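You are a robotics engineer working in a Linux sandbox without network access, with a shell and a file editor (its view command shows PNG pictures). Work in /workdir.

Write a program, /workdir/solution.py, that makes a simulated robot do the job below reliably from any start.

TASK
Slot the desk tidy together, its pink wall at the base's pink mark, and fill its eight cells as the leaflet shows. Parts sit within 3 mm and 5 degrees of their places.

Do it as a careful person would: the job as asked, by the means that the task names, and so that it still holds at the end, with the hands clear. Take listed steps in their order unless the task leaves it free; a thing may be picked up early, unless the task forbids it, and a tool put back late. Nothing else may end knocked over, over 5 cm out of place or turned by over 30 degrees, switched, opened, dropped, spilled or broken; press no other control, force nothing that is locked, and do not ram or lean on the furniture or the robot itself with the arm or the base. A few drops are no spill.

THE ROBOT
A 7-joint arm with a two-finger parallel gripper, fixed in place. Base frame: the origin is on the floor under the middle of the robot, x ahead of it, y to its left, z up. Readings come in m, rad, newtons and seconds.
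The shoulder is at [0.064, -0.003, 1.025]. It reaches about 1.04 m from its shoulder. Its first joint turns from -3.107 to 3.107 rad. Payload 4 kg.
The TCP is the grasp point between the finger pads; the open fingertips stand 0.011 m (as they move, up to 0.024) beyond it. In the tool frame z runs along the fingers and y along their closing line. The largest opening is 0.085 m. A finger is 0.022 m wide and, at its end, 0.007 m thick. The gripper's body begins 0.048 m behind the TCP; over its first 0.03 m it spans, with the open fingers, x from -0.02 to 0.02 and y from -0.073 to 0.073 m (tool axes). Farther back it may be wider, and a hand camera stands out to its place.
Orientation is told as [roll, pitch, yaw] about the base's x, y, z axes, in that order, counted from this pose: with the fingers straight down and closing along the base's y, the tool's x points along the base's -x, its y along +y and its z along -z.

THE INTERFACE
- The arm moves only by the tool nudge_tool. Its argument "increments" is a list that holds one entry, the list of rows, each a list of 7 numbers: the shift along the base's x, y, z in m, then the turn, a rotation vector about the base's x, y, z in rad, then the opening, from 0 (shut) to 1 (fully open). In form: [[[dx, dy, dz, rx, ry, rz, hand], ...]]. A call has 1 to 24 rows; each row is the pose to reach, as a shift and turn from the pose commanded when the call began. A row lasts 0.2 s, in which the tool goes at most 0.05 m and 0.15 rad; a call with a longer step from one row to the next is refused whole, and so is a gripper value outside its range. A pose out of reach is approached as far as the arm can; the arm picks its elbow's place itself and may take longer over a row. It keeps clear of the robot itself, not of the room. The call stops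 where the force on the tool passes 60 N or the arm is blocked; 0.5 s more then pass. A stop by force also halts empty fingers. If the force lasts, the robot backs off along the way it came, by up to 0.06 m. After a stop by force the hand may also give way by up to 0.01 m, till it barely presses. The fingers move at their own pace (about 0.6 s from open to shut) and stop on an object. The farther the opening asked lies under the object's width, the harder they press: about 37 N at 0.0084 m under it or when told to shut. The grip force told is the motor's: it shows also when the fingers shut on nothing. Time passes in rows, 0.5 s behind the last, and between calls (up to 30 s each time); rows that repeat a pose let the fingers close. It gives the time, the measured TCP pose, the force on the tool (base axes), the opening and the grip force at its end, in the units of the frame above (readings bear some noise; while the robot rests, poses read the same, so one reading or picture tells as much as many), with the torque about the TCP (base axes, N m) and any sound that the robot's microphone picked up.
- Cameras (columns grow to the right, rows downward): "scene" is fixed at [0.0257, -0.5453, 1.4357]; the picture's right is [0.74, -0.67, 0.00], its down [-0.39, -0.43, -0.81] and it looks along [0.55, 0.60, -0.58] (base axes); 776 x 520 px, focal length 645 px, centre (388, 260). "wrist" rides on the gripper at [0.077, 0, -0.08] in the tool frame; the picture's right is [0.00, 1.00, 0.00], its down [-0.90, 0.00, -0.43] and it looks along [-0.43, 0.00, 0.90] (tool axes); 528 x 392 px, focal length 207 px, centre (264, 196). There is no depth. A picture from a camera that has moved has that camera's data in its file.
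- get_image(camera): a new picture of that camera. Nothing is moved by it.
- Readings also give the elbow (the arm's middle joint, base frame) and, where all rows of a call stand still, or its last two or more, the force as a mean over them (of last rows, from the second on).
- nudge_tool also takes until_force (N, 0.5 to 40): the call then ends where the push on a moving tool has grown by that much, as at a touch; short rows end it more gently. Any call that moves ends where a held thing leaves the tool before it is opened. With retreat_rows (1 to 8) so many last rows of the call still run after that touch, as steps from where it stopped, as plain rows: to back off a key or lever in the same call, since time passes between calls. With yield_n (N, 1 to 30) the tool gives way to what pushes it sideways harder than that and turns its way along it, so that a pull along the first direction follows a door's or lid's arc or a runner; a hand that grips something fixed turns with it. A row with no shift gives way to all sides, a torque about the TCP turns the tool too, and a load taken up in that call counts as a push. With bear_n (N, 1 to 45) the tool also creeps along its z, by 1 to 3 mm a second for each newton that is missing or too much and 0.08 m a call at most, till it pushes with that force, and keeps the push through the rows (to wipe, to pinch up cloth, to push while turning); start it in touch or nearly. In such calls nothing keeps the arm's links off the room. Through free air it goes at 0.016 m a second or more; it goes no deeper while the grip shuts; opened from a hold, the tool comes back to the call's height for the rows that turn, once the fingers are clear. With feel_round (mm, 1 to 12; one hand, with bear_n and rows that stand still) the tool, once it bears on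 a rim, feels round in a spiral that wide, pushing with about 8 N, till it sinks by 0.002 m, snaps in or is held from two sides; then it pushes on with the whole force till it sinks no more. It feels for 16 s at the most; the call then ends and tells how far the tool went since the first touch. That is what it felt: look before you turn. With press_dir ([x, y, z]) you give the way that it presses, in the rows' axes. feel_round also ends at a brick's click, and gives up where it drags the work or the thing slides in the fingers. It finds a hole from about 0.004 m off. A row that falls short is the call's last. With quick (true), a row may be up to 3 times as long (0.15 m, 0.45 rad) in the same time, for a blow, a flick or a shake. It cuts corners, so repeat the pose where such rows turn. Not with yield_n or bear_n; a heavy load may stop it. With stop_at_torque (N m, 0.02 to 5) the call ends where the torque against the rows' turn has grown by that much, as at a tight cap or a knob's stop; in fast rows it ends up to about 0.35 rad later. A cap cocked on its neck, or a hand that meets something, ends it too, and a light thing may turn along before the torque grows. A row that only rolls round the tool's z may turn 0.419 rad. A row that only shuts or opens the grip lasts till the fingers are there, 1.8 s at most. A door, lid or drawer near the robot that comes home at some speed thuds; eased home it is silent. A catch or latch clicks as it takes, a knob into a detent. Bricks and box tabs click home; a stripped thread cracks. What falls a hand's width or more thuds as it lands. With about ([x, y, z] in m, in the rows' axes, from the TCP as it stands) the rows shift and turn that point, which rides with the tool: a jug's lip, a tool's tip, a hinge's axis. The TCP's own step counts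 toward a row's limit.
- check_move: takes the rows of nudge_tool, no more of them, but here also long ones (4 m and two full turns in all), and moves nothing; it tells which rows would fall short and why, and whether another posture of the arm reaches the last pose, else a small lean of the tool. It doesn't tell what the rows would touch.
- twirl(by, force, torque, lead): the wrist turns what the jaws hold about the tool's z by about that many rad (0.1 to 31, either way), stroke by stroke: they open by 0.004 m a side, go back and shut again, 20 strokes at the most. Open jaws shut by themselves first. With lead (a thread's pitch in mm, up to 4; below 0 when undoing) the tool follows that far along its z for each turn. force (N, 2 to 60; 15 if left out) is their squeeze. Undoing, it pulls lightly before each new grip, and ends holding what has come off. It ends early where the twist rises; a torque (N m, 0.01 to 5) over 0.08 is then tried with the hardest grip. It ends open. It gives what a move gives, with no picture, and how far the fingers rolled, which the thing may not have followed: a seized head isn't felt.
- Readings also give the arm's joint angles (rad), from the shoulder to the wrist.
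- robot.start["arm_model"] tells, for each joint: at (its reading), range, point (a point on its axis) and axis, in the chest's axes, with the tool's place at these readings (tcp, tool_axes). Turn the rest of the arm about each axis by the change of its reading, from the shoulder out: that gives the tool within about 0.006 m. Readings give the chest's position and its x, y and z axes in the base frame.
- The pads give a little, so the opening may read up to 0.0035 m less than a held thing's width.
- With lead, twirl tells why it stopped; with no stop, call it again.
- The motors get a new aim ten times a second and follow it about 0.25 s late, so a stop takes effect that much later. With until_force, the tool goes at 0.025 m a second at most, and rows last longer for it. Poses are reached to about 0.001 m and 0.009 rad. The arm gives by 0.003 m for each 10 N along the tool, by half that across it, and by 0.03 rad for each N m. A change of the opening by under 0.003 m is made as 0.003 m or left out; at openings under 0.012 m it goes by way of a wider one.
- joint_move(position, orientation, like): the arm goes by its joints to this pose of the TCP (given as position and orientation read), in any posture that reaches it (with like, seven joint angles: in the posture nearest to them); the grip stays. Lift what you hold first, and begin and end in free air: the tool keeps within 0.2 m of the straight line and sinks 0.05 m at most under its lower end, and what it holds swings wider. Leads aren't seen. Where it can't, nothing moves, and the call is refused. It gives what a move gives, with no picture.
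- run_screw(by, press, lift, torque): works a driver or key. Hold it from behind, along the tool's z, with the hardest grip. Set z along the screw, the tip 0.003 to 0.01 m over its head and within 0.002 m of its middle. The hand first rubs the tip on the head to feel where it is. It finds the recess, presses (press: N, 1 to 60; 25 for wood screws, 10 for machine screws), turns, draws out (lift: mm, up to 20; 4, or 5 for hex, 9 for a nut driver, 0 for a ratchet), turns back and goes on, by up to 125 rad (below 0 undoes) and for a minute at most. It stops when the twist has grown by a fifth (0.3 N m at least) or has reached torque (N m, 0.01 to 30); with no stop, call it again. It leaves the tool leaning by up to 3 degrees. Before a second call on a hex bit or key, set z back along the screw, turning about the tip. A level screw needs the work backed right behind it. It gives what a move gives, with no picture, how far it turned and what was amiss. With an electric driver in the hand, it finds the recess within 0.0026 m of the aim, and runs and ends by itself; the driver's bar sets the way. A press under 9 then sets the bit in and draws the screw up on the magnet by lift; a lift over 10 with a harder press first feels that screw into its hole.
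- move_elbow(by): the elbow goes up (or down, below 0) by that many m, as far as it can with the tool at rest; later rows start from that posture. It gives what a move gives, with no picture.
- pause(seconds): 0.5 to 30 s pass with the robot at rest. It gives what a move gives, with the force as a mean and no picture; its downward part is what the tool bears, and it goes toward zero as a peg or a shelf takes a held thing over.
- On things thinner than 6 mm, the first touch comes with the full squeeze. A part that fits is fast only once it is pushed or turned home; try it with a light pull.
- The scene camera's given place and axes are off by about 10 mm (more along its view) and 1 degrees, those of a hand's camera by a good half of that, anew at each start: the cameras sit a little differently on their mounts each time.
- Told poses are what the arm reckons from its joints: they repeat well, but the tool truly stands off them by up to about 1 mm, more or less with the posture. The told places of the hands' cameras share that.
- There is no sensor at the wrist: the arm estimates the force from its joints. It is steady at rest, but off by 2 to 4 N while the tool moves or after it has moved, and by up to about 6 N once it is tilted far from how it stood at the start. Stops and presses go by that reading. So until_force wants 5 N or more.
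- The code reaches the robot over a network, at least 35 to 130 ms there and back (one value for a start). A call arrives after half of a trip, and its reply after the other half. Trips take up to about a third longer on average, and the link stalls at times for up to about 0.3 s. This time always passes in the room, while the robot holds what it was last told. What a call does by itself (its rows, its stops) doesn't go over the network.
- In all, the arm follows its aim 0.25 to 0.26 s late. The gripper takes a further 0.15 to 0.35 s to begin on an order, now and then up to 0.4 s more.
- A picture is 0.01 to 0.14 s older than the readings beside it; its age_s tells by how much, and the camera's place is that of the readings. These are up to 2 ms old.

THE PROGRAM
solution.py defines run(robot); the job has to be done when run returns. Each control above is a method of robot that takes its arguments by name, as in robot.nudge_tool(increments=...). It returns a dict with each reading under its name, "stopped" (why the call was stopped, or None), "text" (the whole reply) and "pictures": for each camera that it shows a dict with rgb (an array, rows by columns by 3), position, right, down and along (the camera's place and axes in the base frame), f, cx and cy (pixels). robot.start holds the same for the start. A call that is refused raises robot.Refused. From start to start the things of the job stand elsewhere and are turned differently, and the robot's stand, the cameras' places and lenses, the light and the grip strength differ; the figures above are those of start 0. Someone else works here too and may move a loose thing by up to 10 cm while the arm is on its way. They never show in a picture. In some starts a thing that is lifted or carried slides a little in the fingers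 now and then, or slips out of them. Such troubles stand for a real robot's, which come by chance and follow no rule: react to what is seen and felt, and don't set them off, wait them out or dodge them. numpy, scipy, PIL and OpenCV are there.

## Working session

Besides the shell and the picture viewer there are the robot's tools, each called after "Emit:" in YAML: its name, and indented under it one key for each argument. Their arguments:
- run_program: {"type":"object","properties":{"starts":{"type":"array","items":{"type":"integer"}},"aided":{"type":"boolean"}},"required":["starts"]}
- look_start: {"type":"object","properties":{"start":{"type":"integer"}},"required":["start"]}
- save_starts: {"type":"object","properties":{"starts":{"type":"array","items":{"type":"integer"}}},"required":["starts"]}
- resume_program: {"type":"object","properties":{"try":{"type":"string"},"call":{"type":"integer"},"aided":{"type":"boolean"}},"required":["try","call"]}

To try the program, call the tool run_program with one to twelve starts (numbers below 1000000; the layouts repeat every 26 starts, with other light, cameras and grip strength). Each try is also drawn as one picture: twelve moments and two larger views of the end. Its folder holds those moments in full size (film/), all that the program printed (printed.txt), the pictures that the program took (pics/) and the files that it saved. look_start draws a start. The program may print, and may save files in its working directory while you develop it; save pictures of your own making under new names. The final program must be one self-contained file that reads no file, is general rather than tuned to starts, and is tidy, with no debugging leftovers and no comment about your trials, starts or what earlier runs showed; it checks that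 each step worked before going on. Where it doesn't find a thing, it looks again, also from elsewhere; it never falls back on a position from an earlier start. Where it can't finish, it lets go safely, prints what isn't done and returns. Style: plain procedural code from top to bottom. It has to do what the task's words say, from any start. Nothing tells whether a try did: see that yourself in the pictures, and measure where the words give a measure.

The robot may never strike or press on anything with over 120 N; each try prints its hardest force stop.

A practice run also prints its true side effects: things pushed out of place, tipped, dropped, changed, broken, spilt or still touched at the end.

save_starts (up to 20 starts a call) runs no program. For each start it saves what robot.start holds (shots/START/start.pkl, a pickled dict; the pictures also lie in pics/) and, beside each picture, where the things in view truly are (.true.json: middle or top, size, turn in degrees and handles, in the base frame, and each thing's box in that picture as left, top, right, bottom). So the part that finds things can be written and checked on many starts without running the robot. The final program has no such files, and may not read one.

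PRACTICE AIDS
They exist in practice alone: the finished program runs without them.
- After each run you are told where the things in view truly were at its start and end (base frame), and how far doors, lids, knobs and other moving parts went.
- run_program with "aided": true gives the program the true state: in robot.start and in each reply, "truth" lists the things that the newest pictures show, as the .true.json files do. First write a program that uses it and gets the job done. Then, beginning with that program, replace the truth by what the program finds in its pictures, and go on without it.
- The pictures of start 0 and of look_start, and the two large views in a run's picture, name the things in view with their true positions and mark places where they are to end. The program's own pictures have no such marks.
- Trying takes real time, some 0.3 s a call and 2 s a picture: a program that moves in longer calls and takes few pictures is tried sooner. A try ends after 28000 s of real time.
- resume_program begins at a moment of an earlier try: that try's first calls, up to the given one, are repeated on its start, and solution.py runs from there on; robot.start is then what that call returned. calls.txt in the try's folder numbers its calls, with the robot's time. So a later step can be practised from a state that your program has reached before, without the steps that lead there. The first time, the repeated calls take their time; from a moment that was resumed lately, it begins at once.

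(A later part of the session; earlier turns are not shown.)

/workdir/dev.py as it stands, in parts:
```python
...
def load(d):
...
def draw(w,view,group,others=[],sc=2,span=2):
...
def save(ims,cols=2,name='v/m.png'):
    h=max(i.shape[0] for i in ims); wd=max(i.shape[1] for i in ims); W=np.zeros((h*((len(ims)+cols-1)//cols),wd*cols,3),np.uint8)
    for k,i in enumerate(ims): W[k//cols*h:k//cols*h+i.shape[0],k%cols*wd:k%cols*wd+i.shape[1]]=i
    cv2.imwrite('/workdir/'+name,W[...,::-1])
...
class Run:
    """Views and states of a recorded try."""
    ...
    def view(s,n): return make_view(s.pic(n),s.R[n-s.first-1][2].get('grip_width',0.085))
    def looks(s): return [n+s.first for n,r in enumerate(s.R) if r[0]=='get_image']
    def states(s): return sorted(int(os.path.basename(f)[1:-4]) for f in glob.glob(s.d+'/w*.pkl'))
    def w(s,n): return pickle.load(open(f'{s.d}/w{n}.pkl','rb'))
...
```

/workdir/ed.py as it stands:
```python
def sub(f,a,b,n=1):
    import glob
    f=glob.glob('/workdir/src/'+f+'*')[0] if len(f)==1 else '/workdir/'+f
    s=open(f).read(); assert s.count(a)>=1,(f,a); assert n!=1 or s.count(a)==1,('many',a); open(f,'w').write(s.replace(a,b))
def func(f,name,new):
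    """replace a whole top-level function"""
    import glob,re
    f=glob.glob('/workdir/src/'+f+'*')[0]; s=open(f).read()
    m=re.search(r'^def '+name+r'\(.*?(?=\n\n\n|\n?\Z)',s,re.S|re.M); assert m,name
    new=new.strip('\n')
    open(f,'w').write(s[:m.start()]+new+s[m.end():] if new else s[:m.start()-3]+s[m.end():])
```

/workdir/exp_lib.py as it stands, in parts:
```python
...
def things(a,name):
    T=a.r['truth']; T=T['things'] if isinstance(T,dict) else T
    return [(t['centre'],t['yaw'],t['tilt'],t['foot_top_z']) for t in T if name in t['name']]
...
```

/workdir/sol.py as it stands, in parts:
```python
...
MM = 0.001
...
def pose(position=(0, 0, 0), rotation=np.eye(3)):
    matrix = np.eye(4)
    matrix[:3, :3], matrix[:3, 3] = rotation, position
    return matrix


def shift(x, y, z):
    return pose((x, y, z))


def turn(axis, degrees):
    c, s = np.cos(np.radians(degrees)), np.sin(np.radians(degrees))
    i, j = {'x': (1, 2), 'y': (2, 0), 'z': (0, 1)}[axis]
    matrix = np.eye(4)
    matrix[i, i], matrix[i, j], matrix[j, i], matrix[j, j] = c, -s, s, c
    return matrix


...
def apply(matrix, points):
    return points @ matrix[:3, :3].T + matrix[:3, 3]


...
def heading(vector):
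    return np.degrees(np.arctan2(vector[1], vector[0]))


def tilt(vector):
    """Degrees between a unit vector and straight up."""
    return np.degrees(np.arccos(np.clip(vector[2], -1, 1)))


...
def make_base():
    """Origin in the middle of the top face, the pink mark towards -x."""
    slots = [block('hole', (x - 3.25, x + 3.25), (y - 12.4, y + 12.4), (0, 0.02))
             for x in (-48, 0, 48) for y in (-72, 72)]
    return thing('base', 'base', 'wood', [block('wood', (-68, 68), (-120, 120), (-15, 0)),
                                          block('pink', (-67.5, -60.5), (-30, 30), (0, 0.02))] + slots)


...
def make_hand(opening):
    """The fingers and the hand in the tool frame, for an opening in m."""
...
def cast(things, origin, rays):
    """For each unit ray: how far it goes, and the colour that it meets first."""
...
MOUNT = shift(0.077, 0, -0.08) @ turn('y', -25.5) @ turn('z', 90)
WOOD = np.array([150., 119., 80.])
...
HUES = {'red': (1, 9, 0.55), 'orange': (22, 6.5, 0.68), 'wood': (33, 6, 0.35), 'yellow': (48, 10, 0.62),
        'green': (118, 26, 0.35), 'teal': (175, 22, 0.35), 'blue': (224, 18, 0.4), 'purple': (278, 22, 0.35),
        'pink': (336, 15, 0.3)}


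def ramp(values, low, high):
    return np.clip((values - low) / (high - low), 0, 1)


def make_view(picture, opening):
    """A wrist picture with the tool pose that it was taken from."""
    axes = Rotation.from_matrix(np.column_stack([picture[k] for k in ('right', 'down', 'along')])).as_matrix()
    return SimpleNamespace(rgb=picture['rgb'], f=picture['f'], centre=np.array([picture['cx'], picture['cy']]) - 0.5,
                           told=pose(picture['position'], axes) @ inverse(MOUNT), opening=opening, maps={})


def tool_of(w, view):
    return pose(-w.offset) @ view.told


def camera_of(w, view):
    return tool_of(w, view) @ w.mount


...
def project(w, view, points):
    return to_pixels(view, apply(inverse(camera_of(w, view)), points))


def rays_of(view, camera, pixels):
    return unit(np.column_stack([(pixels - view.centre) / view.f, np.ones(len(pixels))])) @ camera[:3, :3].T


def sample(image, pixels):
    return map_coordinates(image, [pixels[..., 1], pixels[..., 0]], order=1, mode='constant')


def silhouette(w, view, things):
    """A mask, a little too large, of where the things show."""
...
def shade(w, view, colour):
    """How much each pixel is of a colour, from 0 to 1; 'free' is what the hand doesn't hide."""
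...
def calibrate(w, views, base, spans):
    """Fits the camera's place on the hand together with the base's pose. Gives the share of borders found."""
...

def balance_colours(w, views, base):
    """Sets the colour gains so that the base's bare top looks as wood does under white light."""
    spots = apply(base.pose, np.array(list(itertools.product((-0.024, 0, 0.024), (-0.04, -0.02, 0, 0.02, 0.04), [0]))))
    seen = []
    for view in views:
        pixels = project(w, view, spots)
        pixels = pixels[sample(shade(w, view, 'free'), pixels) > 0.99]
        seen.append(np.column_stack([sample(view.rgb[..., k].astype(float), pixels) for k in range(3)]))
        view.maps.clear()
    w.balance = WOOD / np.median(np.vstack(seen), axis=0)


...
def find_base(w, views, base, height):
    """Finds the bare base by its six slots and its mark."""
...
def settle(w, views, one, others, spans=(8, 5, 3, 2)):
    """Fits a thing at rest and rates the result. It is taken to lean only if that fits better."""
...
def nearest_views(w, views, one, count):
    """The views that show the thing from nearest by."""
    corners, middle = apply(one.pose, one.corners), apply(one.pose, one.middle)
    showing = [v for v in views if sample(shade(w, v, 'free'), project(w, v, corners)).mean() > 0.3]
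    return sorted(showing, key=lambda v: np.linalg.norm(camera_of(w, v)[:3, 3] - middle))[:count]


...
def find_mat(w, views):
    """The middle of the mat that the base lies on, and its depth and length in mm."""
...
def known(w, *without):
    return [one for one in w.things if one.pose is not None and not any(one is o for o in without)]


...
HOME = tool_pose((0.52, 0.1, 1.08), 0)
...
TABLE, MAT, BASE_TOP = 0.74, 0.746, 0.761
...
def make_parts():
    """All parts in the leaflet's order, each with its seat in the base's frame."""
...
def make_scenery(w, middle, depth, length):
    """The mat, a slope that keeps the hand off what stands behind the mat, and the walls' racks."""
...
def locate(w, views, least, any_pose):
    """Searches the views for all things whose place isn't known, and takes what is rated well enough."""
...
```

View /workdir/v/m.png

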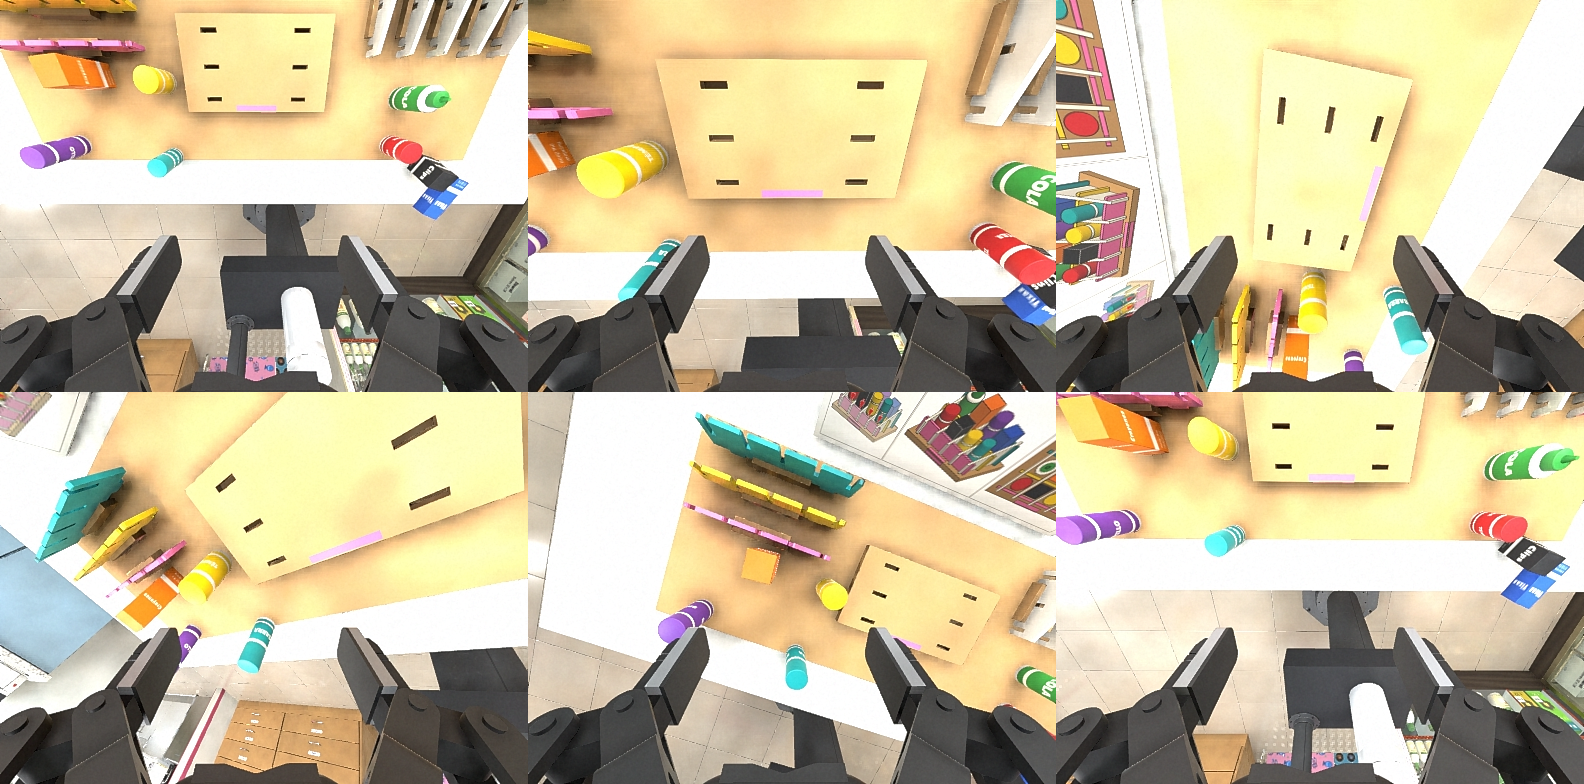

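```bash
cd /workdir && ls runs | tail -45 | tr '\n' ' '; cat l2.py; cat r1.py; cat snap.py; sed -n 1,100p src/a_shapes.py
```

```text
039_start501 039_start502 039_start503 039_start504 039_start505 039_start506 039_start507 039_start508 039_start509 039_start510 039_start511 040_start413 040_start414 040_start415 040_start416 040_start417 040_start418 040_start419 040_start420 041_start421 041_start422 041_start423 041_start424 041_start425 041_start426 041_start427 041_start428 042_start429 042_start430 042_start431 042_start432 042_start433 042_start434 043_start610 043_start611 043_start612 043_start613 043_start614 043_start615 043_start616 043_start617 043_start618 043_start619 043_start620 043_start621 from l1 import *
R=[]
for k in sorted(int(x) for x in os.listdir('shots')):
    c,m=wood(k,'wrist'); d=pickle.load(open(f'shots/{k}/start.pkl','rb')); R.append((c[1] if c[1] else -1,m,k,k%26,c,np.round(d['position'],2),np.round(d['orientation'],1)))
R.sort(key=lambda r:r[1])
print(len(R))
for r in R[:6]+R[-12:]: print(*r)
G=np.array([r[0] for r in R if r[0]>0]); print(np.percentile(G,[0,2,10,50,90,98,100]))
"""regression on snapshots: python r1.py kind"""
from snap import *
kind=sys.argv[1]; pre=sys.argv[2:] or ['022']
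rows={}
t0=time.time()
for s in snaps(pre,kind):
    w=s.w; V=s.get()
    if kind=='refit_held':
        one=w.held
        if one.is_wall: continue
        g=w.grip; r=refit_held(w,V[0]); e=terr(one,s.T); d=untwist(g@inverse(w.grip))
        if np.abs(e[:2]).max()>1.6 or abs(e[2])>2.2 or abs(e[3])>1.6 or r<0.3: print(s.tag,one.name,round(r,2),e,np.r_[d[:3]*1000,np.degrees(d[3:])])
    elif kind=='refit_loose':
        one=s.a[0]; p=one.pose; r=refit_loose(w,V,one); e=terr(one,s.T)
        if np.abs(e[:2]).max()>2 or abs(e[2])>2.5 or abs(e[3])>2 or r<0.35: print(s.tag,one.name,round(r,2),e)
    elif kind=='inspect':
        one=s.a[0]; r=best_fit(w, V, one, known(w, one), [one.pose], slack_of(3, 3, 3, 3, 3, 3), (8, 5, 3, 2)); e=terr(one,s.T)
        if np.abs(e[:2]).max()>1.6 or abs(e[2])>2.2 or abs(e[3])>1.6 or r<0.35: print(s.tag,one.name,round(r,2),e,round(misfit(w,one)[0],2))
    elif kind=='refit_tidy':
        p=w.base.pose; r=refit_tidy(w,V); e=np.r_[untwist(inverse(p)@w.base.pose)[:3]*1000,np.degrees(untwist(inverse(p)@w.base.pose)[5])]; one=w.base
        if np.abs(e).max()>1.5 or r<0.5: print(s.tag,round(r,2),e)
    rows.setdefault(one.name if one.kind!='cross' else 'cross',[]).append(np.r_[r,e])
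for k,v in rows.items():
    v=np.array(v); print(f'{k:14s}',len(v),'rating',np.percentile(v[:,0],[0,50]),'mean',np.nanmedian(v[:,1:],0),'rms',np.sqrt(np.nanmean(np.clip(v[:,1:],-5,5)**2,0)))
print(time.time()-t0)
"""snap.py RUNPREFIX: replays aided runs with the code that ran them and stores the inputs of each vision step."""
from dev import *
import io,contextlib
def snap(d):
    r=Run(d); out=[]; S=r.states(); old={}
    ol=old['look']=sol.look
    def lk(w): v=ol(w); v.n=w.robot.n; return v
    sol.look=lk
    def wrap(name):
        f=old[name]=getattr(sol,name)
        def g(w,*a,**k):
            rb,w.robot=w.robot,None; rp,w.reply=w.reply,None
            V=a[0] if isinstance(a[0],list) else [a[0]]
            if hasattr(V[-1],'n'): out.append(dict(d=d,kind=name,n=rb.n,views=[v.n for v in V],blob=pickle.dumps((w,a[1:])),T=truths(r.R[rb.n][2].get('truth',[]))))
            w.robot,w.reply=rb,rp
            return f(w,*a,**k)
        setattr(sol,name,g)
    for n in ('refit_held','refit_loose','refit_tidy','inspect','locate'): wrap(n)
    w=r.w(S[0]); w.robot=Replay(r,S[0])
    try:
        with contextlib.redirect_stdout(io.StringIO()): sol.work(w)
    except Halt as e: print(e)
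    for k,f in old.items(): setattr(sol,k,f)
    print(d,len(out),w.robot.n,len(r.R)); pickle.dump(out,open(d+'/snaps.pkl','wb'))
RUNS={}
def snaps(prefixes,kind):
    for d in sorted(sum([glob.glob(f'runs/{p}*') for p in prefixes],[])):
        if not os.path.exists(d+'/snaps.pkl'): continue
        r=Run(d)
        for s in pickle.load(open(d+'/snaps.pkl','rb')):
            if s['kind']==kind:
                w,a=pickle.loads(s['blob']); s=SimpleNamespace(**s); s.w,s.a=w,a; s.get=lambda s=s,r=r:[r.view(n) for n in s.views]; s.tag=d[5:8]+'/'+d.split('start')[1]+':'+str(s.n); yield s
def terr(one,T):
    c=apply(one.pose,one.middle)
    T=[t for t in T if (('cross' in t['name']) if one.kind == 'cross' else one.colour in t['name'].split()[:2] and ('wall' in t['name']) == (one.kind == 'long'))]
    if not T: return np.full(4,np.nan)
    t=min(T,key=lambda t:np.linalg.norm(c-t['centre'])); return np.r_[(c-t['centre'])*1000,tilt(one.pose[:3,2])-t['tilt']]
if __name__=='__main__':
    for d in sorted(sum([glob.glob(f'runs/{p}*') for p in sys.argv[1:]],[])): snap(d)
"""Slots the desk tidy together and fills it as the leaflet shows, guided by the wrist camera.

Every thing is modelled as a few convex, coloured pieces. The same models serve to find the things in the
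pictures and to keep the hand clear of them. Poses are 4 x 4 matrices in m, shapes are given in mm.
All that is known of the robot and the table is kept in one record, w, which the functions pass along.
"""
import functools
import itertools
from types import SimpleNamespace

import cv2
import numpy as np
from scipy.ndimage import map_coordinates
from scipy.spatial import ConvexHull
from scipy.spatial.transform import Rotation

MM = 0.001
inverse = np.linalg.inv


# ---------------------------------------------------------------- poses

def pose(position=(0, 0, 0), rotation=np.eye(3)):
    matrix = np.eye(4)
    matrix[:3, :3], matrix[:3, 3] = rotation, position
    return matrix


def shift(x, y, z):
    return pose((x, y, z))


def turn(axis, degrees):
    c, s = np.cos(np.radians(degrees)), np.sin(np.radians(degrees))
    i, j = {'x': (1, 2), 'y': (2, 0), 'z': (0, 1)}[axis]
    matrix = np.eye(4)
    matrix[i, i], matrix[i, j], matrix[j, i], matrix[j, j] = c, -s, s, c
    return matrix


def twist(six):
    """The pose for a shift and a rotation vector."""
    return pose(six[:3], Rotation.from_rotvec(six[3:]).as_matrix())


def untwist(matrix):
    return np.r_[matrix[:3, 3], Rotation.from_matrix(matrix[:3, :3]).as_rotvec()]


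def about(point, motion):
    """The motion, made about the point instead of the origin."""
    return pose(point) @ motion @ pose(-point)


def is_near(first, second, distance, angle):
    miss = untwist(inverse(first) @ second)
    return np.linalg.norm(miss[:3]) < distance and np.linalg.norm(miss[3:]) < angle


def apply(matrix, points):
    return points @ matrix[:3, :3].T + matrix[:3, 3]


def unit(vectors):
    return vectors / (np.linalg.norm(vectors, axis=-1, keepdims=True) + 1e-12)


def heading(vector):
    return np.degrees(np.arctan2(vector[1], vector[0]))


def tilt(vector):
    """Degrees between a unit vector and straight up."""
    return np.degrees(np.arccos(np.clip(vector[2], -1, 1)))


def tool_pose(position, spin, lean=0, side=0):
    """Fingers down and the camera towards the heading spin; with lean the fingers point ahead of it."""
    return pose(position) @ turn('z', spin) @ turn('y', -lean) @ turn('x', 180 + side)


# ---------------------------------------------------------------- shapes

def piece(colour, corners):
    corners = np.array(list(corners), float) * MM
    planes = np.unique(np.round(ConvexHull(corners).equations, 6), axis=0)
    return SimpleNamespace(colour=colour, corners=corners, planes=planes)


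def block(colour, x, y, z):
    return piece(colour, itertools.product(x, y, z))


def drum(colour, *rings):
    """A round piece through rings of (radius, height)."""
    angles = np.linspace(0, 2 * np.pi, 24, endpoint=False)
    return piece(colour, [(r * np.cos(a), r * np.sin(a), z) for r, z in rings for a in angles])


def board(colour, shape):
```

```bash
cd /workdir && python -c "
import cv2,numpy as np
I=[cv2.imread(f) for f in ['runs/043_start621/pics/000_wrist.png','shots/794/pics/000_wrist.png','shots/746/pics/000_wrist.png','runs/043_start620/pics/000_wrist.png','runs/043_start620/pics/004_wrist.png','runs/043_start621/pics/004_wrist.png']]
cv2.imwrite('v/m.png',np.vstack([np.hstack(I[:3]),np.hstack(I[3:])]))
"; nproc; free -g
```

```text
2
               total        used        free      shared  buff/cache   available
Mem:               3           0           3           0           0           3
Swap:              0           0           0
```

View /workdir/v/m.png

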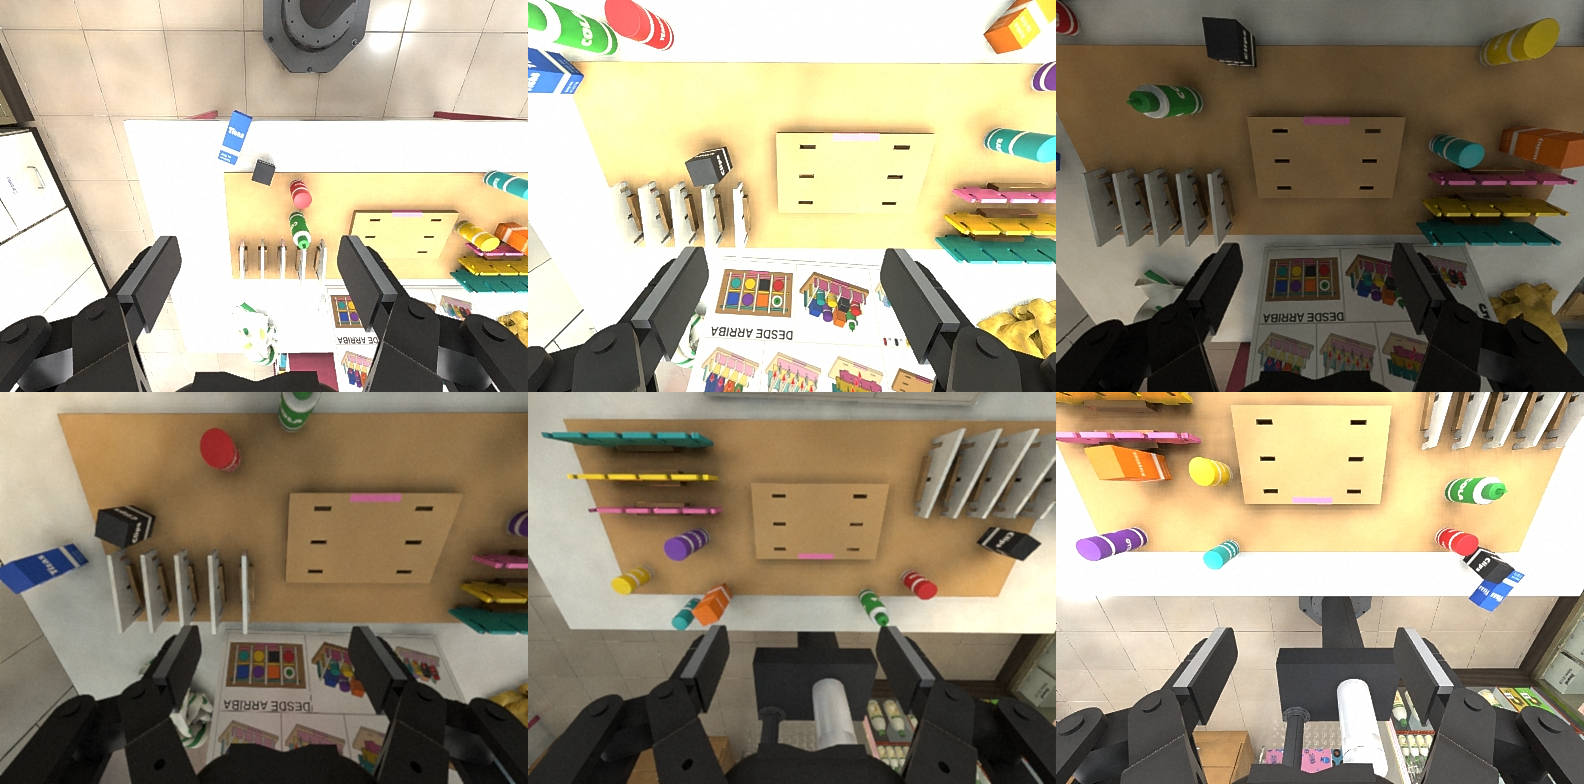

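```bash
cd /workdir && cat > k1.py <<'E'
from dev import *
P={}
for d in sorted(glob.glob('runs/039_*'))+sorted(glob.glob('runs/040_*'))[:4]:
    r=Run(d); S=r.states(); w=r.w(S[0]); L=[n for n in r.looks() if n<=S[0]]
    th=[o for o in w.things if o.pose is not None]
    row={}
    for n in L:
        v=r.view(n); cam=camera_of(w,v)
        px=2.0*np.indices((196,264))[::-1].reshape(2,-1).T
        dep,col=cast(th+[w.scenery[0]],cam[:3,3],rays_of(v,cam,px)); col=col.reshape(196,264)
        rgb=cv2.GaussianBlur(v.rgb*w.balance,(0,0),0.6)[::2,::2]; fr=shade(w,v,'free')[::2,::2]>0.99
        for c in set(col.ravel())-{''}:
            m=cv2.erode(((col==c)&fr).astype(np.uint8),np.ones((3,3)))>0
            row.setdefault(c,[]).append(rgb[m])
    print(d,w.balance,'clipped',np.mean([(r.view(n).rgb>=250).any(2).mean() for n in L]).round(4))
    for c in row: P.setdefault(c,[]).append(np.vstack(row[c]))
pickle.dump(P,open('pal.pkl','wb'))
for c,A in P.items():
    A=np.vstack(A); v=A.max(1); print(c,len(A))
    for lo,hi in ((5,25),(40,60),(75,90),(95,99.5)):
        a,b=np.percentile(v,[lo,hi]); B=A[(v>=a)&(v<=b)]; print('   ',np.median(B,0).round(0),np.percentile(B/B.max(1,keepdims=True),[10,90],axis=0).T.round(2).tolist())
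E
python k1.py
```

```text
runs/039_start500 [1.12 1.15 1.19] clipped 0.0
runs/039_start501 [0.82 0.82 0.87] clipped 0.0292
runs/039_start502 [1.04 1.09 1.09] clipped 0.0001
runs/039_start503 [0.77 0.75 0.75] clipped 0.0362
runs/039_start504 [1.19 1.16 1.14] clipped 0.0001
runs/039_start505 [0.92 0.89 0.94] clipped 0.0024
runs/039_start506 [1.03 1.01 1.03] clipped 0.0011
runs/039_start507 [0.99 0.96 0.97] clipped 0.0002
runs/039_start508 [1.03 1.01 0.99] clipped 0.0008
runs/039_start509 [1.09 1.14 1.22] clipped 0.0
runs/039_start510 [0.85 0.86 0.94] clipped 0.001
runs/039_start511 [1.03 1.03 1.07] clipped 0.0001
runs/040_start413 [1.1  1.15 1.22] clipped 0.0002
runs/040_start414 [0.97 0.98 1.1 ] clipped 0.0005
runs/040_start415 [0.99 0.98 1.  ] clipped 0.0004
runs/040_start416 [1.06 1.03 1.02] clipped 0.0003
black 30472
    [27. 24. 22.] [[1.0, 1.0], [0.82, 0.95], [0.69, 0.91]]
    [41. 40. 40.] [[0.97, 1.0], [0.88, 1.0], [0.78, 1.0]]
    [55. 54. 53.] [[0.98, 1.0], [0.9, 1.0], [0.8, 1.0]]
    [148. 141. 133.] [[1.0, 1.0], [0.92, 0.98], [0.85, 0.95]]
blue 21420
    [ 32.  53. 106.] [[0.24, 0.5], [0.45, 0.63], [1.0, 1.0]]
    [ 47.  74. 150.] [[0.27, 0.51], [0.47, 0.63], [1.0, 1.0]]
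    [ 57.  91. 178.] [[0.26, 0.43], [0.48, 0.59], [1.0, 1.0]]
    [108. 137. 209.] [[0.27, 0.85], [0.49, 0.88], [1.0, 1.0]]
teal 45010
    [22. 53. 46.] [[0.3, 0.52], [1.0, 1.0], [0.81, 0.92]]
    [27. 75. 69.] [[0.25, 0.5], [1.0, 1.0], [0.86, 0.98]]
    [ 41. 122. 123.] [[0.22, 0.64], [0.97, 1.0], [0.96, 1.0]]
    [ 58. 146. 148.] [[0.3, 0.48], [0.96, 1.0], [1.0, 1.0]]
orange 28701
    [113.  54.  13.] [[1.0, 1.0], [0.45, 0.55], [0.06, 0.26]]
    [154.  75.  17.] [[1.0, 1.0], [0.46, 0.57], [0.07, 0.29]]
    [192. 103.  45.] [[1.0, 1.0], [0.52, 0.58], [0.17, 0.31]]
    [211. 113.  49.] [[1.0, 1.0], [0.51, 0.59], [0.14, 0.31]]
white 150285
    [91. 85. 77.] [[1.0, 1.0], [0.79, 0.98], [0.55, 0.92]]
    [119. 113. 103.] [[1.0, 1.0], [0.91, 0.98], [0.81, 0.92]]
    [151. 144. 132.] [[1.0, 1.0], [0.92, 1.0], [0.82, 0.96]]
    [193. 190. 184.] [[0.99, 1.0], [0.96, 1.0], [0.91, 0.98]]
hole 4799
    [33. 23. 11.] [[1.0, 1.0], [0.61, 0.75], [0.2, 0.44]]
    [45. 33. 20.] [[1.0, 1.0], [0.7, 0.77], [0.36, 0.5]]
    [52. 40. 25.] [[1.0, 1.0], [0.72, 0.79], [0.41, 0.53]]
    [64. 49. 32.] [[1.0, 1.0], [0.71, 0.79], [0.42, 0.55]]
wood 3126842
    [119.  93.  62.] [[1.0, 1.0], [0.76, 0.8], [0.5, 0.55]]
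    [143. 113.  76.] [[1.0, 1.0], [0.78, 0.8], [0.51, 0.55]]
    [157. 125.  84.] [[1.0, 1.0], [0.78, 0.81], [0.52, 0.55]]
    [172. 136.  91.] [[1.0, 1.0], [0.77, 0.8], [0.49, 0.55]]
green 16637
    [36. 84. 35.] [[0.39, 0.51], [1.0, 1.0], [0.38, 0.48]]
    [ 44. 104.  45.] [[0.38, 0.56], [1.0, 1.0], [0.4, 0.54]]
    [ 60. 131.  61.] [[0.4, 0.91], [1.0, 1.0], [0.4, 0.81]]
    [161. 177. 148.] [[0.47, 1.0], [1.0, 1.0], [0.44, 0.91]]
pink 18745
    [85. 38. 50.] [[1.0, 1.0], [0.39, 0.51], [0.53, 0.66]]
    [115.  52.  71.] [[1.0, 1.0], [0.42, 0.48], [0.56, 0.66]]
    [186.  98. 141.] [[1.0, 1.0], [0.5, 0.56], [0.73, 0.78]]
    [210. 110. 161.] [[1.0, 1.0], [0.51, 0.55], [0.74, 0.79]]
red 18225
    [124.  30.  27.] [[1.0, 1.0], [0.2, 0.39], [0.19, 0.35]]
    [159.  39.  40.] [[1.0, 1.0], [0.21, 0.35], [0.21, 0.36]]
    [183.  48.  49.] [[1.0, 1.0], [0.22, 0.33], [0.23, 0.34]]
    [209.  51.  51.] [[1.0, 1.0], [0.22, 0.51], [0.2, 0.47]]
yellow 39910
    [100.  74.  15.] [[1.0, 1.0], [0.68, 0.79], [0.06, 0.25]]
    [138. 111.  13.] [[1.0, 1.0], [0.77, 0.85], [0.04, 0.38]]
    [194. 168.  41.] [[1.0, 1.0], [0.85, 0.88], [0.14, 0.3]]
    [213. 186.  53.] [[1.0, 1.0], [0.86, 0.88], [0.16, 0.34]]
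purple 19056
    [64. 35. 78.] [[0.77, 0.89], [0.4, 0.53], [1.0, 1.0]]
    [ 80.  44. 101.] [[0.74, 0.92], [0.4, 0.68], [1.0, 1.0]]
    [104.  66. 140.] [[0.7, 0.78], [0.42, 0.55], [1.0, 1.0]]
    [117.  80. 157.] [[0.71, 0.81], [0.45, 0.59], [1.0, 1.0]]
```

```bash
cd /workdir && cat > k2.py <<'E'
from dev import *
import json
def est(rgbs):
    px=np.vstack([cv2.blur(r,(3,3)).reshape(-1,3) for r in rgbs]).astype(float); ra=px/(px[:,2:]+1e-3)
    out=[]
    for tol in (0.15,0.25):
        m=(px[:,0]>170)&(px[:,0]<245)&(np.abs(ra/(WOOD/WOOD[2])-1).max(1)<tol)
        out.append((m.sum(),np.median(ra[m],0)[:2]))
    return out
for d in sorted(glob.glob('runs/039_*'))+sorted(glob.glob('runs/040_*'))[:4]:
    r=Run(d); S=r.states(); w=r.w(S[0]); L=[n for n in r.looks() if n<=S[0]]
    top=WOOD/w.balance; s=''
    for g in (2.0,2.35):
        gain=g*80/top[2]
        for K in (L[:1],L[:6]):
            I=[np.clip(r.view(n).rgb*gain,0,255).astype(np.uint8) for n in K]
            s+=' |'+' '.join(f'{n:6d} {(100*(q/(top/top[2])[:2]-1)).round(0)}' for n,q in est(I)[1:])
    v=r.view(L[0]); f=v.rgb[330:380,:90].reshape(-1,3).mean(0)*w.balance
    print(d[5:],s,'finger',(f/f[2]).round(2))
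I=[cv2.imread(f'runs/043_start621/pics/{f}_wrist.png')[...,::-1].copy() for f in ['004','007','009','012','014','017']]
print(est(I[:1]),est(I),WOOD/WOOD[2]); f=I[0][330:380,:90].reshape(-1,3).mean(0); print(f/f[2])
print(I[1][60:70,250:260].reshape(-1,3).mean(0), I[1][220:240,250:300].reshape(-1,3).mean(0),I[1][270:290,250:300].reshape(-1,3).mean(0),I[1][270:290,250:300].reshape(-1,3).std(0))
E
python k2.py
```

```text
039_start500  |  8528 [1. 0.] | 61388 [1. 1.] |  6806 [0. 0.] | 44869 [2. 1.] finger [1.1  1.05 1.  ]
039_start501  | 14857 [-2. -5.] | 81765 [ 1. -2.] |  9557 [-3. -5.] | 50279 [-0. -3.] finger [1.25 1.12 1.  ]
039_start502  |  9720 [ 0. -0.] | 86482 [1. 0.] |  7209 [ 1. -0.] | 49945 [2. 1.] finger [1.07 1.03 1.  ]
039_start503  | 12986 [-0. -0.] |104229 [1. 0.] | 10287 [-0. -1.] | 64147 [3. 1.] finger [1.14 1.08 1.  ]
039_start504  | 17186 [3. 2.] |115229 [2. 1.] |  9764 [4. 2.] | 62199 [4. 2.] finger [1.05 1.03 1.  ]
039_start505  |  9900 [4. 0.] | 81387 [5. 1.] |  7568 [5. 1.] | 48988 [6. 1.] finger [1.13 1.06 1.  ]
039_start506  | 10319 [2. 1.] |104819 [2. 1.] |  6686 [4. 1.] | 56135 [3. 1.] finger [1.11 1.06 1.  ]
039_start507  | 17780 [3. 1.] |114718 [3. 1.] | 12220 [3. 0.] | 62661 [4. 1.] finger [1.15 1.07 1.  ]
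039_start508  | 21991 [1. 1.] |110923 [1. 1.] | 11490 [2. 1.] | 55648 [2. 1.] finger [1.09 1.05 1.  ]
039_start509  | 15400 [-6. -4.] | 70082 [-0. -1.] | 10847 [-10.  -8.] | 41224 [-1. -3.] finger [1.08 1.04 1.  ]
039_start510  | 17310 [-28. -20.] | 65640 [-3. -5.] |  9192 [-5. -6.] | 37246 [-2. -5.] finger [1.27 1.12 1.  ]
039_start511  | 13373 [ 1. -1.] | 71591 [2. 0.] |  9109 [ 1. -1.] | 41772 [ 3. -0.] finger [1.13 1.06 1.  ]
040_start413  | 10494 [-7. -5.] | 65452 [-0. -0.] |  7835 [-7. -5.] | 41462 [-1. -2.] finger [1.3  1.16 1.  ]
040_start414  | 16967 [-29. -21.] | 66600 [-5. -6.] |  9687 [-8. -7.] | 38347 [-3. -5.] finger [1.14 1.06 1.  ]
040_start415  | 11620 [3. 1.] | 81198 [3. 1.] |  7826 [3. 1.] | 45676 [4. 1.] finger [1.07 1.04 1.  ]
040_start416  | 10182 [ 1. -0.] |112216 [ 1. -0.] |  8357 [ 0. -1.] | 54373 [2. 0.] finger [1.28 1.14 1.  ]
[(np.int64(12229), array([1.81, 1.45])), (np.int64(13643), array([1.8 , 1.44]))] [(np.int64(78124), array([1.81, 1.44])), (np.int64(87159), array([1.8 , 1.44]))] [1.88 1.49 1.  ]
[1.03 1.01 1.  ]
[254.48 241.4  166.3 ] [250.99 206.04 143.16] [254.42 254.44 254.43] [0.91 0.92 0.95]
```

```bash
cd /workdir && cat > k3.py <<'E'
from ed import *
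sub('b',"""        'pink': (336, 15, 0.3)}
""","""        'pink': (336, 15, 0.3)}
# colour: (how it looks in the shade, and in full light)
TONES = {'red': ((110, 26, 24), (215, 56, 56)), 'orange': ((105, 50, 8), (220, 118, 50)),
         'wood': ((95, 73, 48), (178, 141, 95)), 'yellow': ((100, 76, 6), (220, 192, 52)),
         'green': ((34, 80, 32), (62, 145, 66)), 'teal': ((22, 70, 62), (58, 152, 155)),
         'blue': ((26, 48, 100), (62, 96, 195)), 'purple': ((64, 34, 78), (120, 78, 162)),
         'pink': ((95, 40, 54), (215, 113, 165)), 'white': ((95, 89, 80), (220, 217, 210))}
CLIPPED = 248
""")
func('b','shade','''def clipped_shades(w, view, spots):
    """For pixels that are too bright for the camera: how well each colour, cut off likewise, explains them."""
    seen, misses = cv2.GaussianBlur(shade(w, view, 'rgb'), (0, 0), 0.6)[spots].T.copy(), {}
    for colour, ends in TONES.items():
        tones = np.unique(np.minimum(np.linspace(*ends, 20), 255 * w.balance), axis=0).astype(np.float32)
        misses[colour] = np.min([np.abs(seen - tone[:, None]).max(0) for tone in tones], axis=0)
    least = np.min(list(misses.values()), axis=0)
    return {colour: ramp(miss - least, 9, 4) * ramp(miss, 35, 20) for colour, miss in misses.items()}


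def shade(w, view, colour):
    """How much each pixel is of a colour, from 0 to 1; 'free' is what the hand doesn't hide."""
    if colour in view.maps:
        return view.maps[colour]
    if colour == 'free':
        hand = make_hand(view.opening)
        hand.pose = tool_of(w, view)
        result = 1 - silhouette(w, view, [hand])
        result[int(view.centre[1] + 0.78 * view.f):] = 0
    elif colour == 'rgb':
        result = view.rgb * w.balance
    elif colour == 'hsv':
        result = cv2.cvtColor(cv2.GaussianBlur(shade(w, view, 'rgb'), (0, 0), 0.6) / 255, cv2.COLOR_RGB2HSV)
    else:
        hue, saturation, value = np.moveaxis(shade(w, view, 'hsv'), 2, 0)
        if colour == 'hole':
            around = cv2.morphologyEx(value, cv2.MORPH_CLOSE, np.ones((27, 27), np.uint8))
            result = ramp(1 - value / (around + 0.01), 0.15, 0.55)
        elif colour == 'white':
            result = ramp(saturation, 0.38, 0.18) * ramp(value, 0.2, 0.35)
        elif colour == 'black':
            result = ramp(saturation, 0.65, 0.5) * ramp(value + 0.28 * saturation, 0.36, 0.28)
        else:
            middle, tolerance, least = HUES[colour]
            off = np.abs((hue - middle + 180) % 360 - 180)
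            result = (ramp(off, 1.4 * tolerance, 0.8 * tolerance) * ramp(saturation, least - 0.1, least + 0.05)
                      * ramp(value, 0.06, 0.12))
        if colour in TONES:
            spots = view.rgb.max(2) > CLIPPED
            if 'clipped' not in view.maps:
                view.maps['clipped'] = clipped_shades(w, view, spots)
            result[spots] = view.maps['clipped'][colour]
    view.maps[colour] = result.astype(np.float32)
    return view.maps[colour]
''')
func('b','balance_colours','''def colours_on(w, views, base, xs, ys):
    """What the views show at a grid of points in the plane of the base's top."""
    spots, seen = apply(base.pose, np.array(list(itertools.product(xs, ys, [0]))) * MM), []
    for view in views:
        pixels = project(w, view, spots)
        pixels = pixels[sample(shade(w, view, 'free'), pixels) > 0.99]
        seen.append(np.column_stack([sample(view.rgb[..., k].astype(float), pixels) for k in range(3)]))
    return np.vstack(seen)


def balance_colours(w, views, base):
    """Sets the colour gains so that the base's bare top looks as wood does under white light.

    If the top is too bright for the camera, only its blue counts, and shaded wood round about tells the tint.
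    """
    top = np.median(colours_on(w, views, base, (-24, 0, 24), (-40, -20, 0, 20, 40)), axis=0)
    around = colours_on(w, views, base, range(-100, 100, 2), range(-350, 350, 2))
    tints = around / (around[:, 2:] + 0.01)
    shaded = (around[:, 0] > 170) & (around[:, 0] < CLIPPED) & (np.abs(tints * WOOD[2] / WOOD - 1).max(1) < 0.2)
    if top.max() > CLIPPED:
        top = top[2] * (np.median(tints[shaded], axis=0) if shaded.sum() > 100 else WOOD / WOOD[2])
    w.balance = WOOD / top
    for view in views:
        view.maps.clear()
''')
E
python k3.py; cat > k4.py <<'E'
from dev import *
import json
for d in sorted(glob.glob('runs/039_*'))+sorted(glob.glob('runs/040_*'))[:4]:
    r=Run(d); S=r.states(); w=r.w(S[0]); L=[n for n in r.looks() if n<=S[0]]
    b0=w.balance.copy(); top=WOOD/b0; s=''
    for g in (2.0,2.35):
        gain=g*80/top[2]
        for K in (L[:1],L[:6]):
            V=[r.view(n) for n in K]
            for v in V: v.rgb=np.clip(v.rgb*gain,0,255).astype(np.uint8)
            balance_colours(w,V,w.base); s+=f' | {(100*(b0/gain/w.balance-1)).round(0)}'
    print(d[5:],s)
E
python k4.py
```

```text
039_start500  | [4. 3. 3.] | [ 0. -0. -1.] | [5. 4. 3.] | [ 1. -0. -1.]
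039_start501  | [ 3. -1.  1.] | [ 2. -2. -0.] | [ 5. -1.  2.] | [ 1. -3. -0.]
039_start502  | [4. 3. 3.] | [ 1.  0. -0.] | [5. 4. 4.] | [ 2.  0. -0.]
039_start503  | [1. 0. 1.] | [ 0. -0. -0.] | [ 0. -0.  1.] | [ 1. -1. -0.]
039_start504  | [-2. -3. -4.] | [ 2.  1. -0.] | [-1. -2. -4.] | [ 3.  2. -0.]
039_start505  | [ 5.  1. -0.] | [ 5.  1. -0.] | [ 5.  1. -0.] | [ 6.  1. -0.]
039_start506  | [9. 8. 7.] | [ 2.  0. -0.] | [12.  9.  8.] | [ 2. -0. -0.]
039_start507  | [-1. -3. -3.] | [ 2.  0. -0.] | [-1. -3. -3.] | [ 3.  0. -0.]
039_start508  | [-4. -4. -4.] | [ 0. -0. -0.] | [-3. -4. -5.] | [ 1. -0. -0.]
039_start509  | [-3. -4. -4.] | [ 1. -1. -0.] | [-4. -5. -4.] | [ 0. -2. -0.]
039_start510  | [-1. -5. -4.] | [ 1. -3. -0.] | [-1. -5. -4.] | [ 0. -3. -0.]
039_start511  | [ 1. -1. -0.] | [ 2. -1. -0.] | [ 2. -1.  0.] | [ 3. -0. -0.]
040_start413  | [10.  9. 10.] | [ 0. -0. -0.] | [10.  8. 10.] | [-0. -2. -0.]
040_start414  | [-1. -3.  1.] | [-2. -4. -0.] | [-2. -3.  0.] | [-2. -4. -0.]
040_start415  | [6. 4. 4.] | [ 2.  1. -0.] | [7. 4. 4.] | [ 4.  1. -0.]
040_start416  | [14. 12. 13.] | [ 1. -0. -0.] | [15. 13. 13.] | [ 1. -1. -0.]
```

```bash
cd /workdir && cat > k5.py <<'E'
from dev import *
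import json
D='runs/043_start621/pics/'
def vw(n):
    p=json.load(open(D+n+'_wrist.json')); p['rgb']=cv2.imread(D+n+'_wrist.png')[...,::-1].copy(); return make_view(p,0.085)
V=[vw(f) for f in ['004','007','009','012','014','017']]; Wd=[vw(f) for f in ['019','022','024','027','029','031']]
base=make_base()
w=SimpleNamespace(offset=V[0].told[:3,3]-HOME[:3,3],table=TABLE,mat=MAT,scenery=[],base=base,things=[base]+make_parts(),random=np.random.default_rng(0),mount=MOUNT,balance=np.ones(3))
t=time.time()
print(find_base(w,V[:1],base,BASE_TOP)); base.pose=shift(*base.pose[:2,3],BASE_TOP)@turn('z',heading(base.pose[:,0]))
balance_colours(w,V[:1],base); print(w.balance)
for k in range(2,7): print(calibrate(w,V[:k],base,(12,8,4,3,2)))
balance_colours(w,V,base); print(w.balance)
print(calibrate(w,V+Wd,base,(6,4,3,2,2)),base.pose[:3,3]*1000,heading(base.pose[:,0]))
w.table,w.mat=TABLE+base.pose[2,3]-BASE_TOP,MAT+base.pose[2,3]-BASE_TOP
m=find_mat(w,V[:1]+Wd); print(m[0][:3,3],m[1:])
w.scenery=make_scenery(w,*m)
locate(w,V[:1]+Wd,0.2,any_pose=False)
for o in w.things[1:]:
    if o.pose is None: print(o.name,None)
    else:
        p=o.pose; print(o.name,apply(p,o.middle)*1000,round(tilt(p[:3,2])),round(heading(p[:,0])),round(settle(w,nearest_views(w,V[:1]+Wd,o,3),o,known(w,o)),2)); o.pose=p
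print(time.time()-t)
ims=[]
for v in (V[0],Wd[1],Wd[4]):
    im=np.zeros(v.rgb.shape)
    for c in TONES: im+=shade(w,v,c)[...,None]*np.array(TONES[c][1])*(0.5 if c=='wood' else 1)
    ims+= [v.rgb,np.clip(im,0,255).astype(np.uint8),draw(w,v,[o for o in w.things if o.pose is not None],sc=1)]
save(ims,3)
E
python k5.py; ls runs/043_start621; grep -h -i "wall\|pot\|box" runs/043_start621/*.txt | head -5
```

```text
0.6924617788784968
[0.51 0.51 0.49]
0.6710186669149915
0.6925364281851769
0.6972267594223002
0.7057598676696024
0.7070243195081367
[0.47 0.46 0.45]
0.723374880828272 [635.22 109.56 760.42] -179.9542366754718
[0.64 0.11 0.75] (np.float64(318.0000000000003), np.float64(838.0000000000007))
pink wall [792.8  152.49 769.86] 6 89 0.23
yellow wall [710.37 394.96 775.85] 0 90 0.31
teal wall [760.36 394.8  781.9 ] 0 90 0.58
cross wall 1 [710.25 -75.31 779.32] 0 0 0.51
cross wall 2 [ 710.31 -125.55  779.15] 0 0 0.53
cross wall 3 [ 710.58 -175.75  779.97] 0 0 0.52
cross wall 4 [ 710.04 -225.44  780.24] 0 0 0.5
cross wall 5 [ 711.5  -276.99  787.07] 4 -178 0.43
green bottle [ 589.43 -144.72  802.18] 0 0 0.47
orange box [621.05 373.9  794.65] 0 6 0.55
purple tube [505.91 450.66 794.12] 0 0 0.53
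blue box [ 400.98 -279.56  758.12] 90 -109 0.6
black box [ 461.   -224.84  778.54] 11 73 0.65
red pot [ 507.   -148.73  780.24] 0 2 0.45
yellow pot [613.02 265.75 780.51] 0 0 0.48
teal stick [483.5  273.34 784.03] 0 0 0.48
39.546332120895386
calls.txt
film
film.png
pics
printed.txt
solution.py
Setback: the cross wall 1 is not found.
Setback: the cross wall 2 is not found.
Setback: the cross wall 3 is not found.
Setback: the cross wall 4 is not found.
Setback: the cross wall 5 is not found.
```

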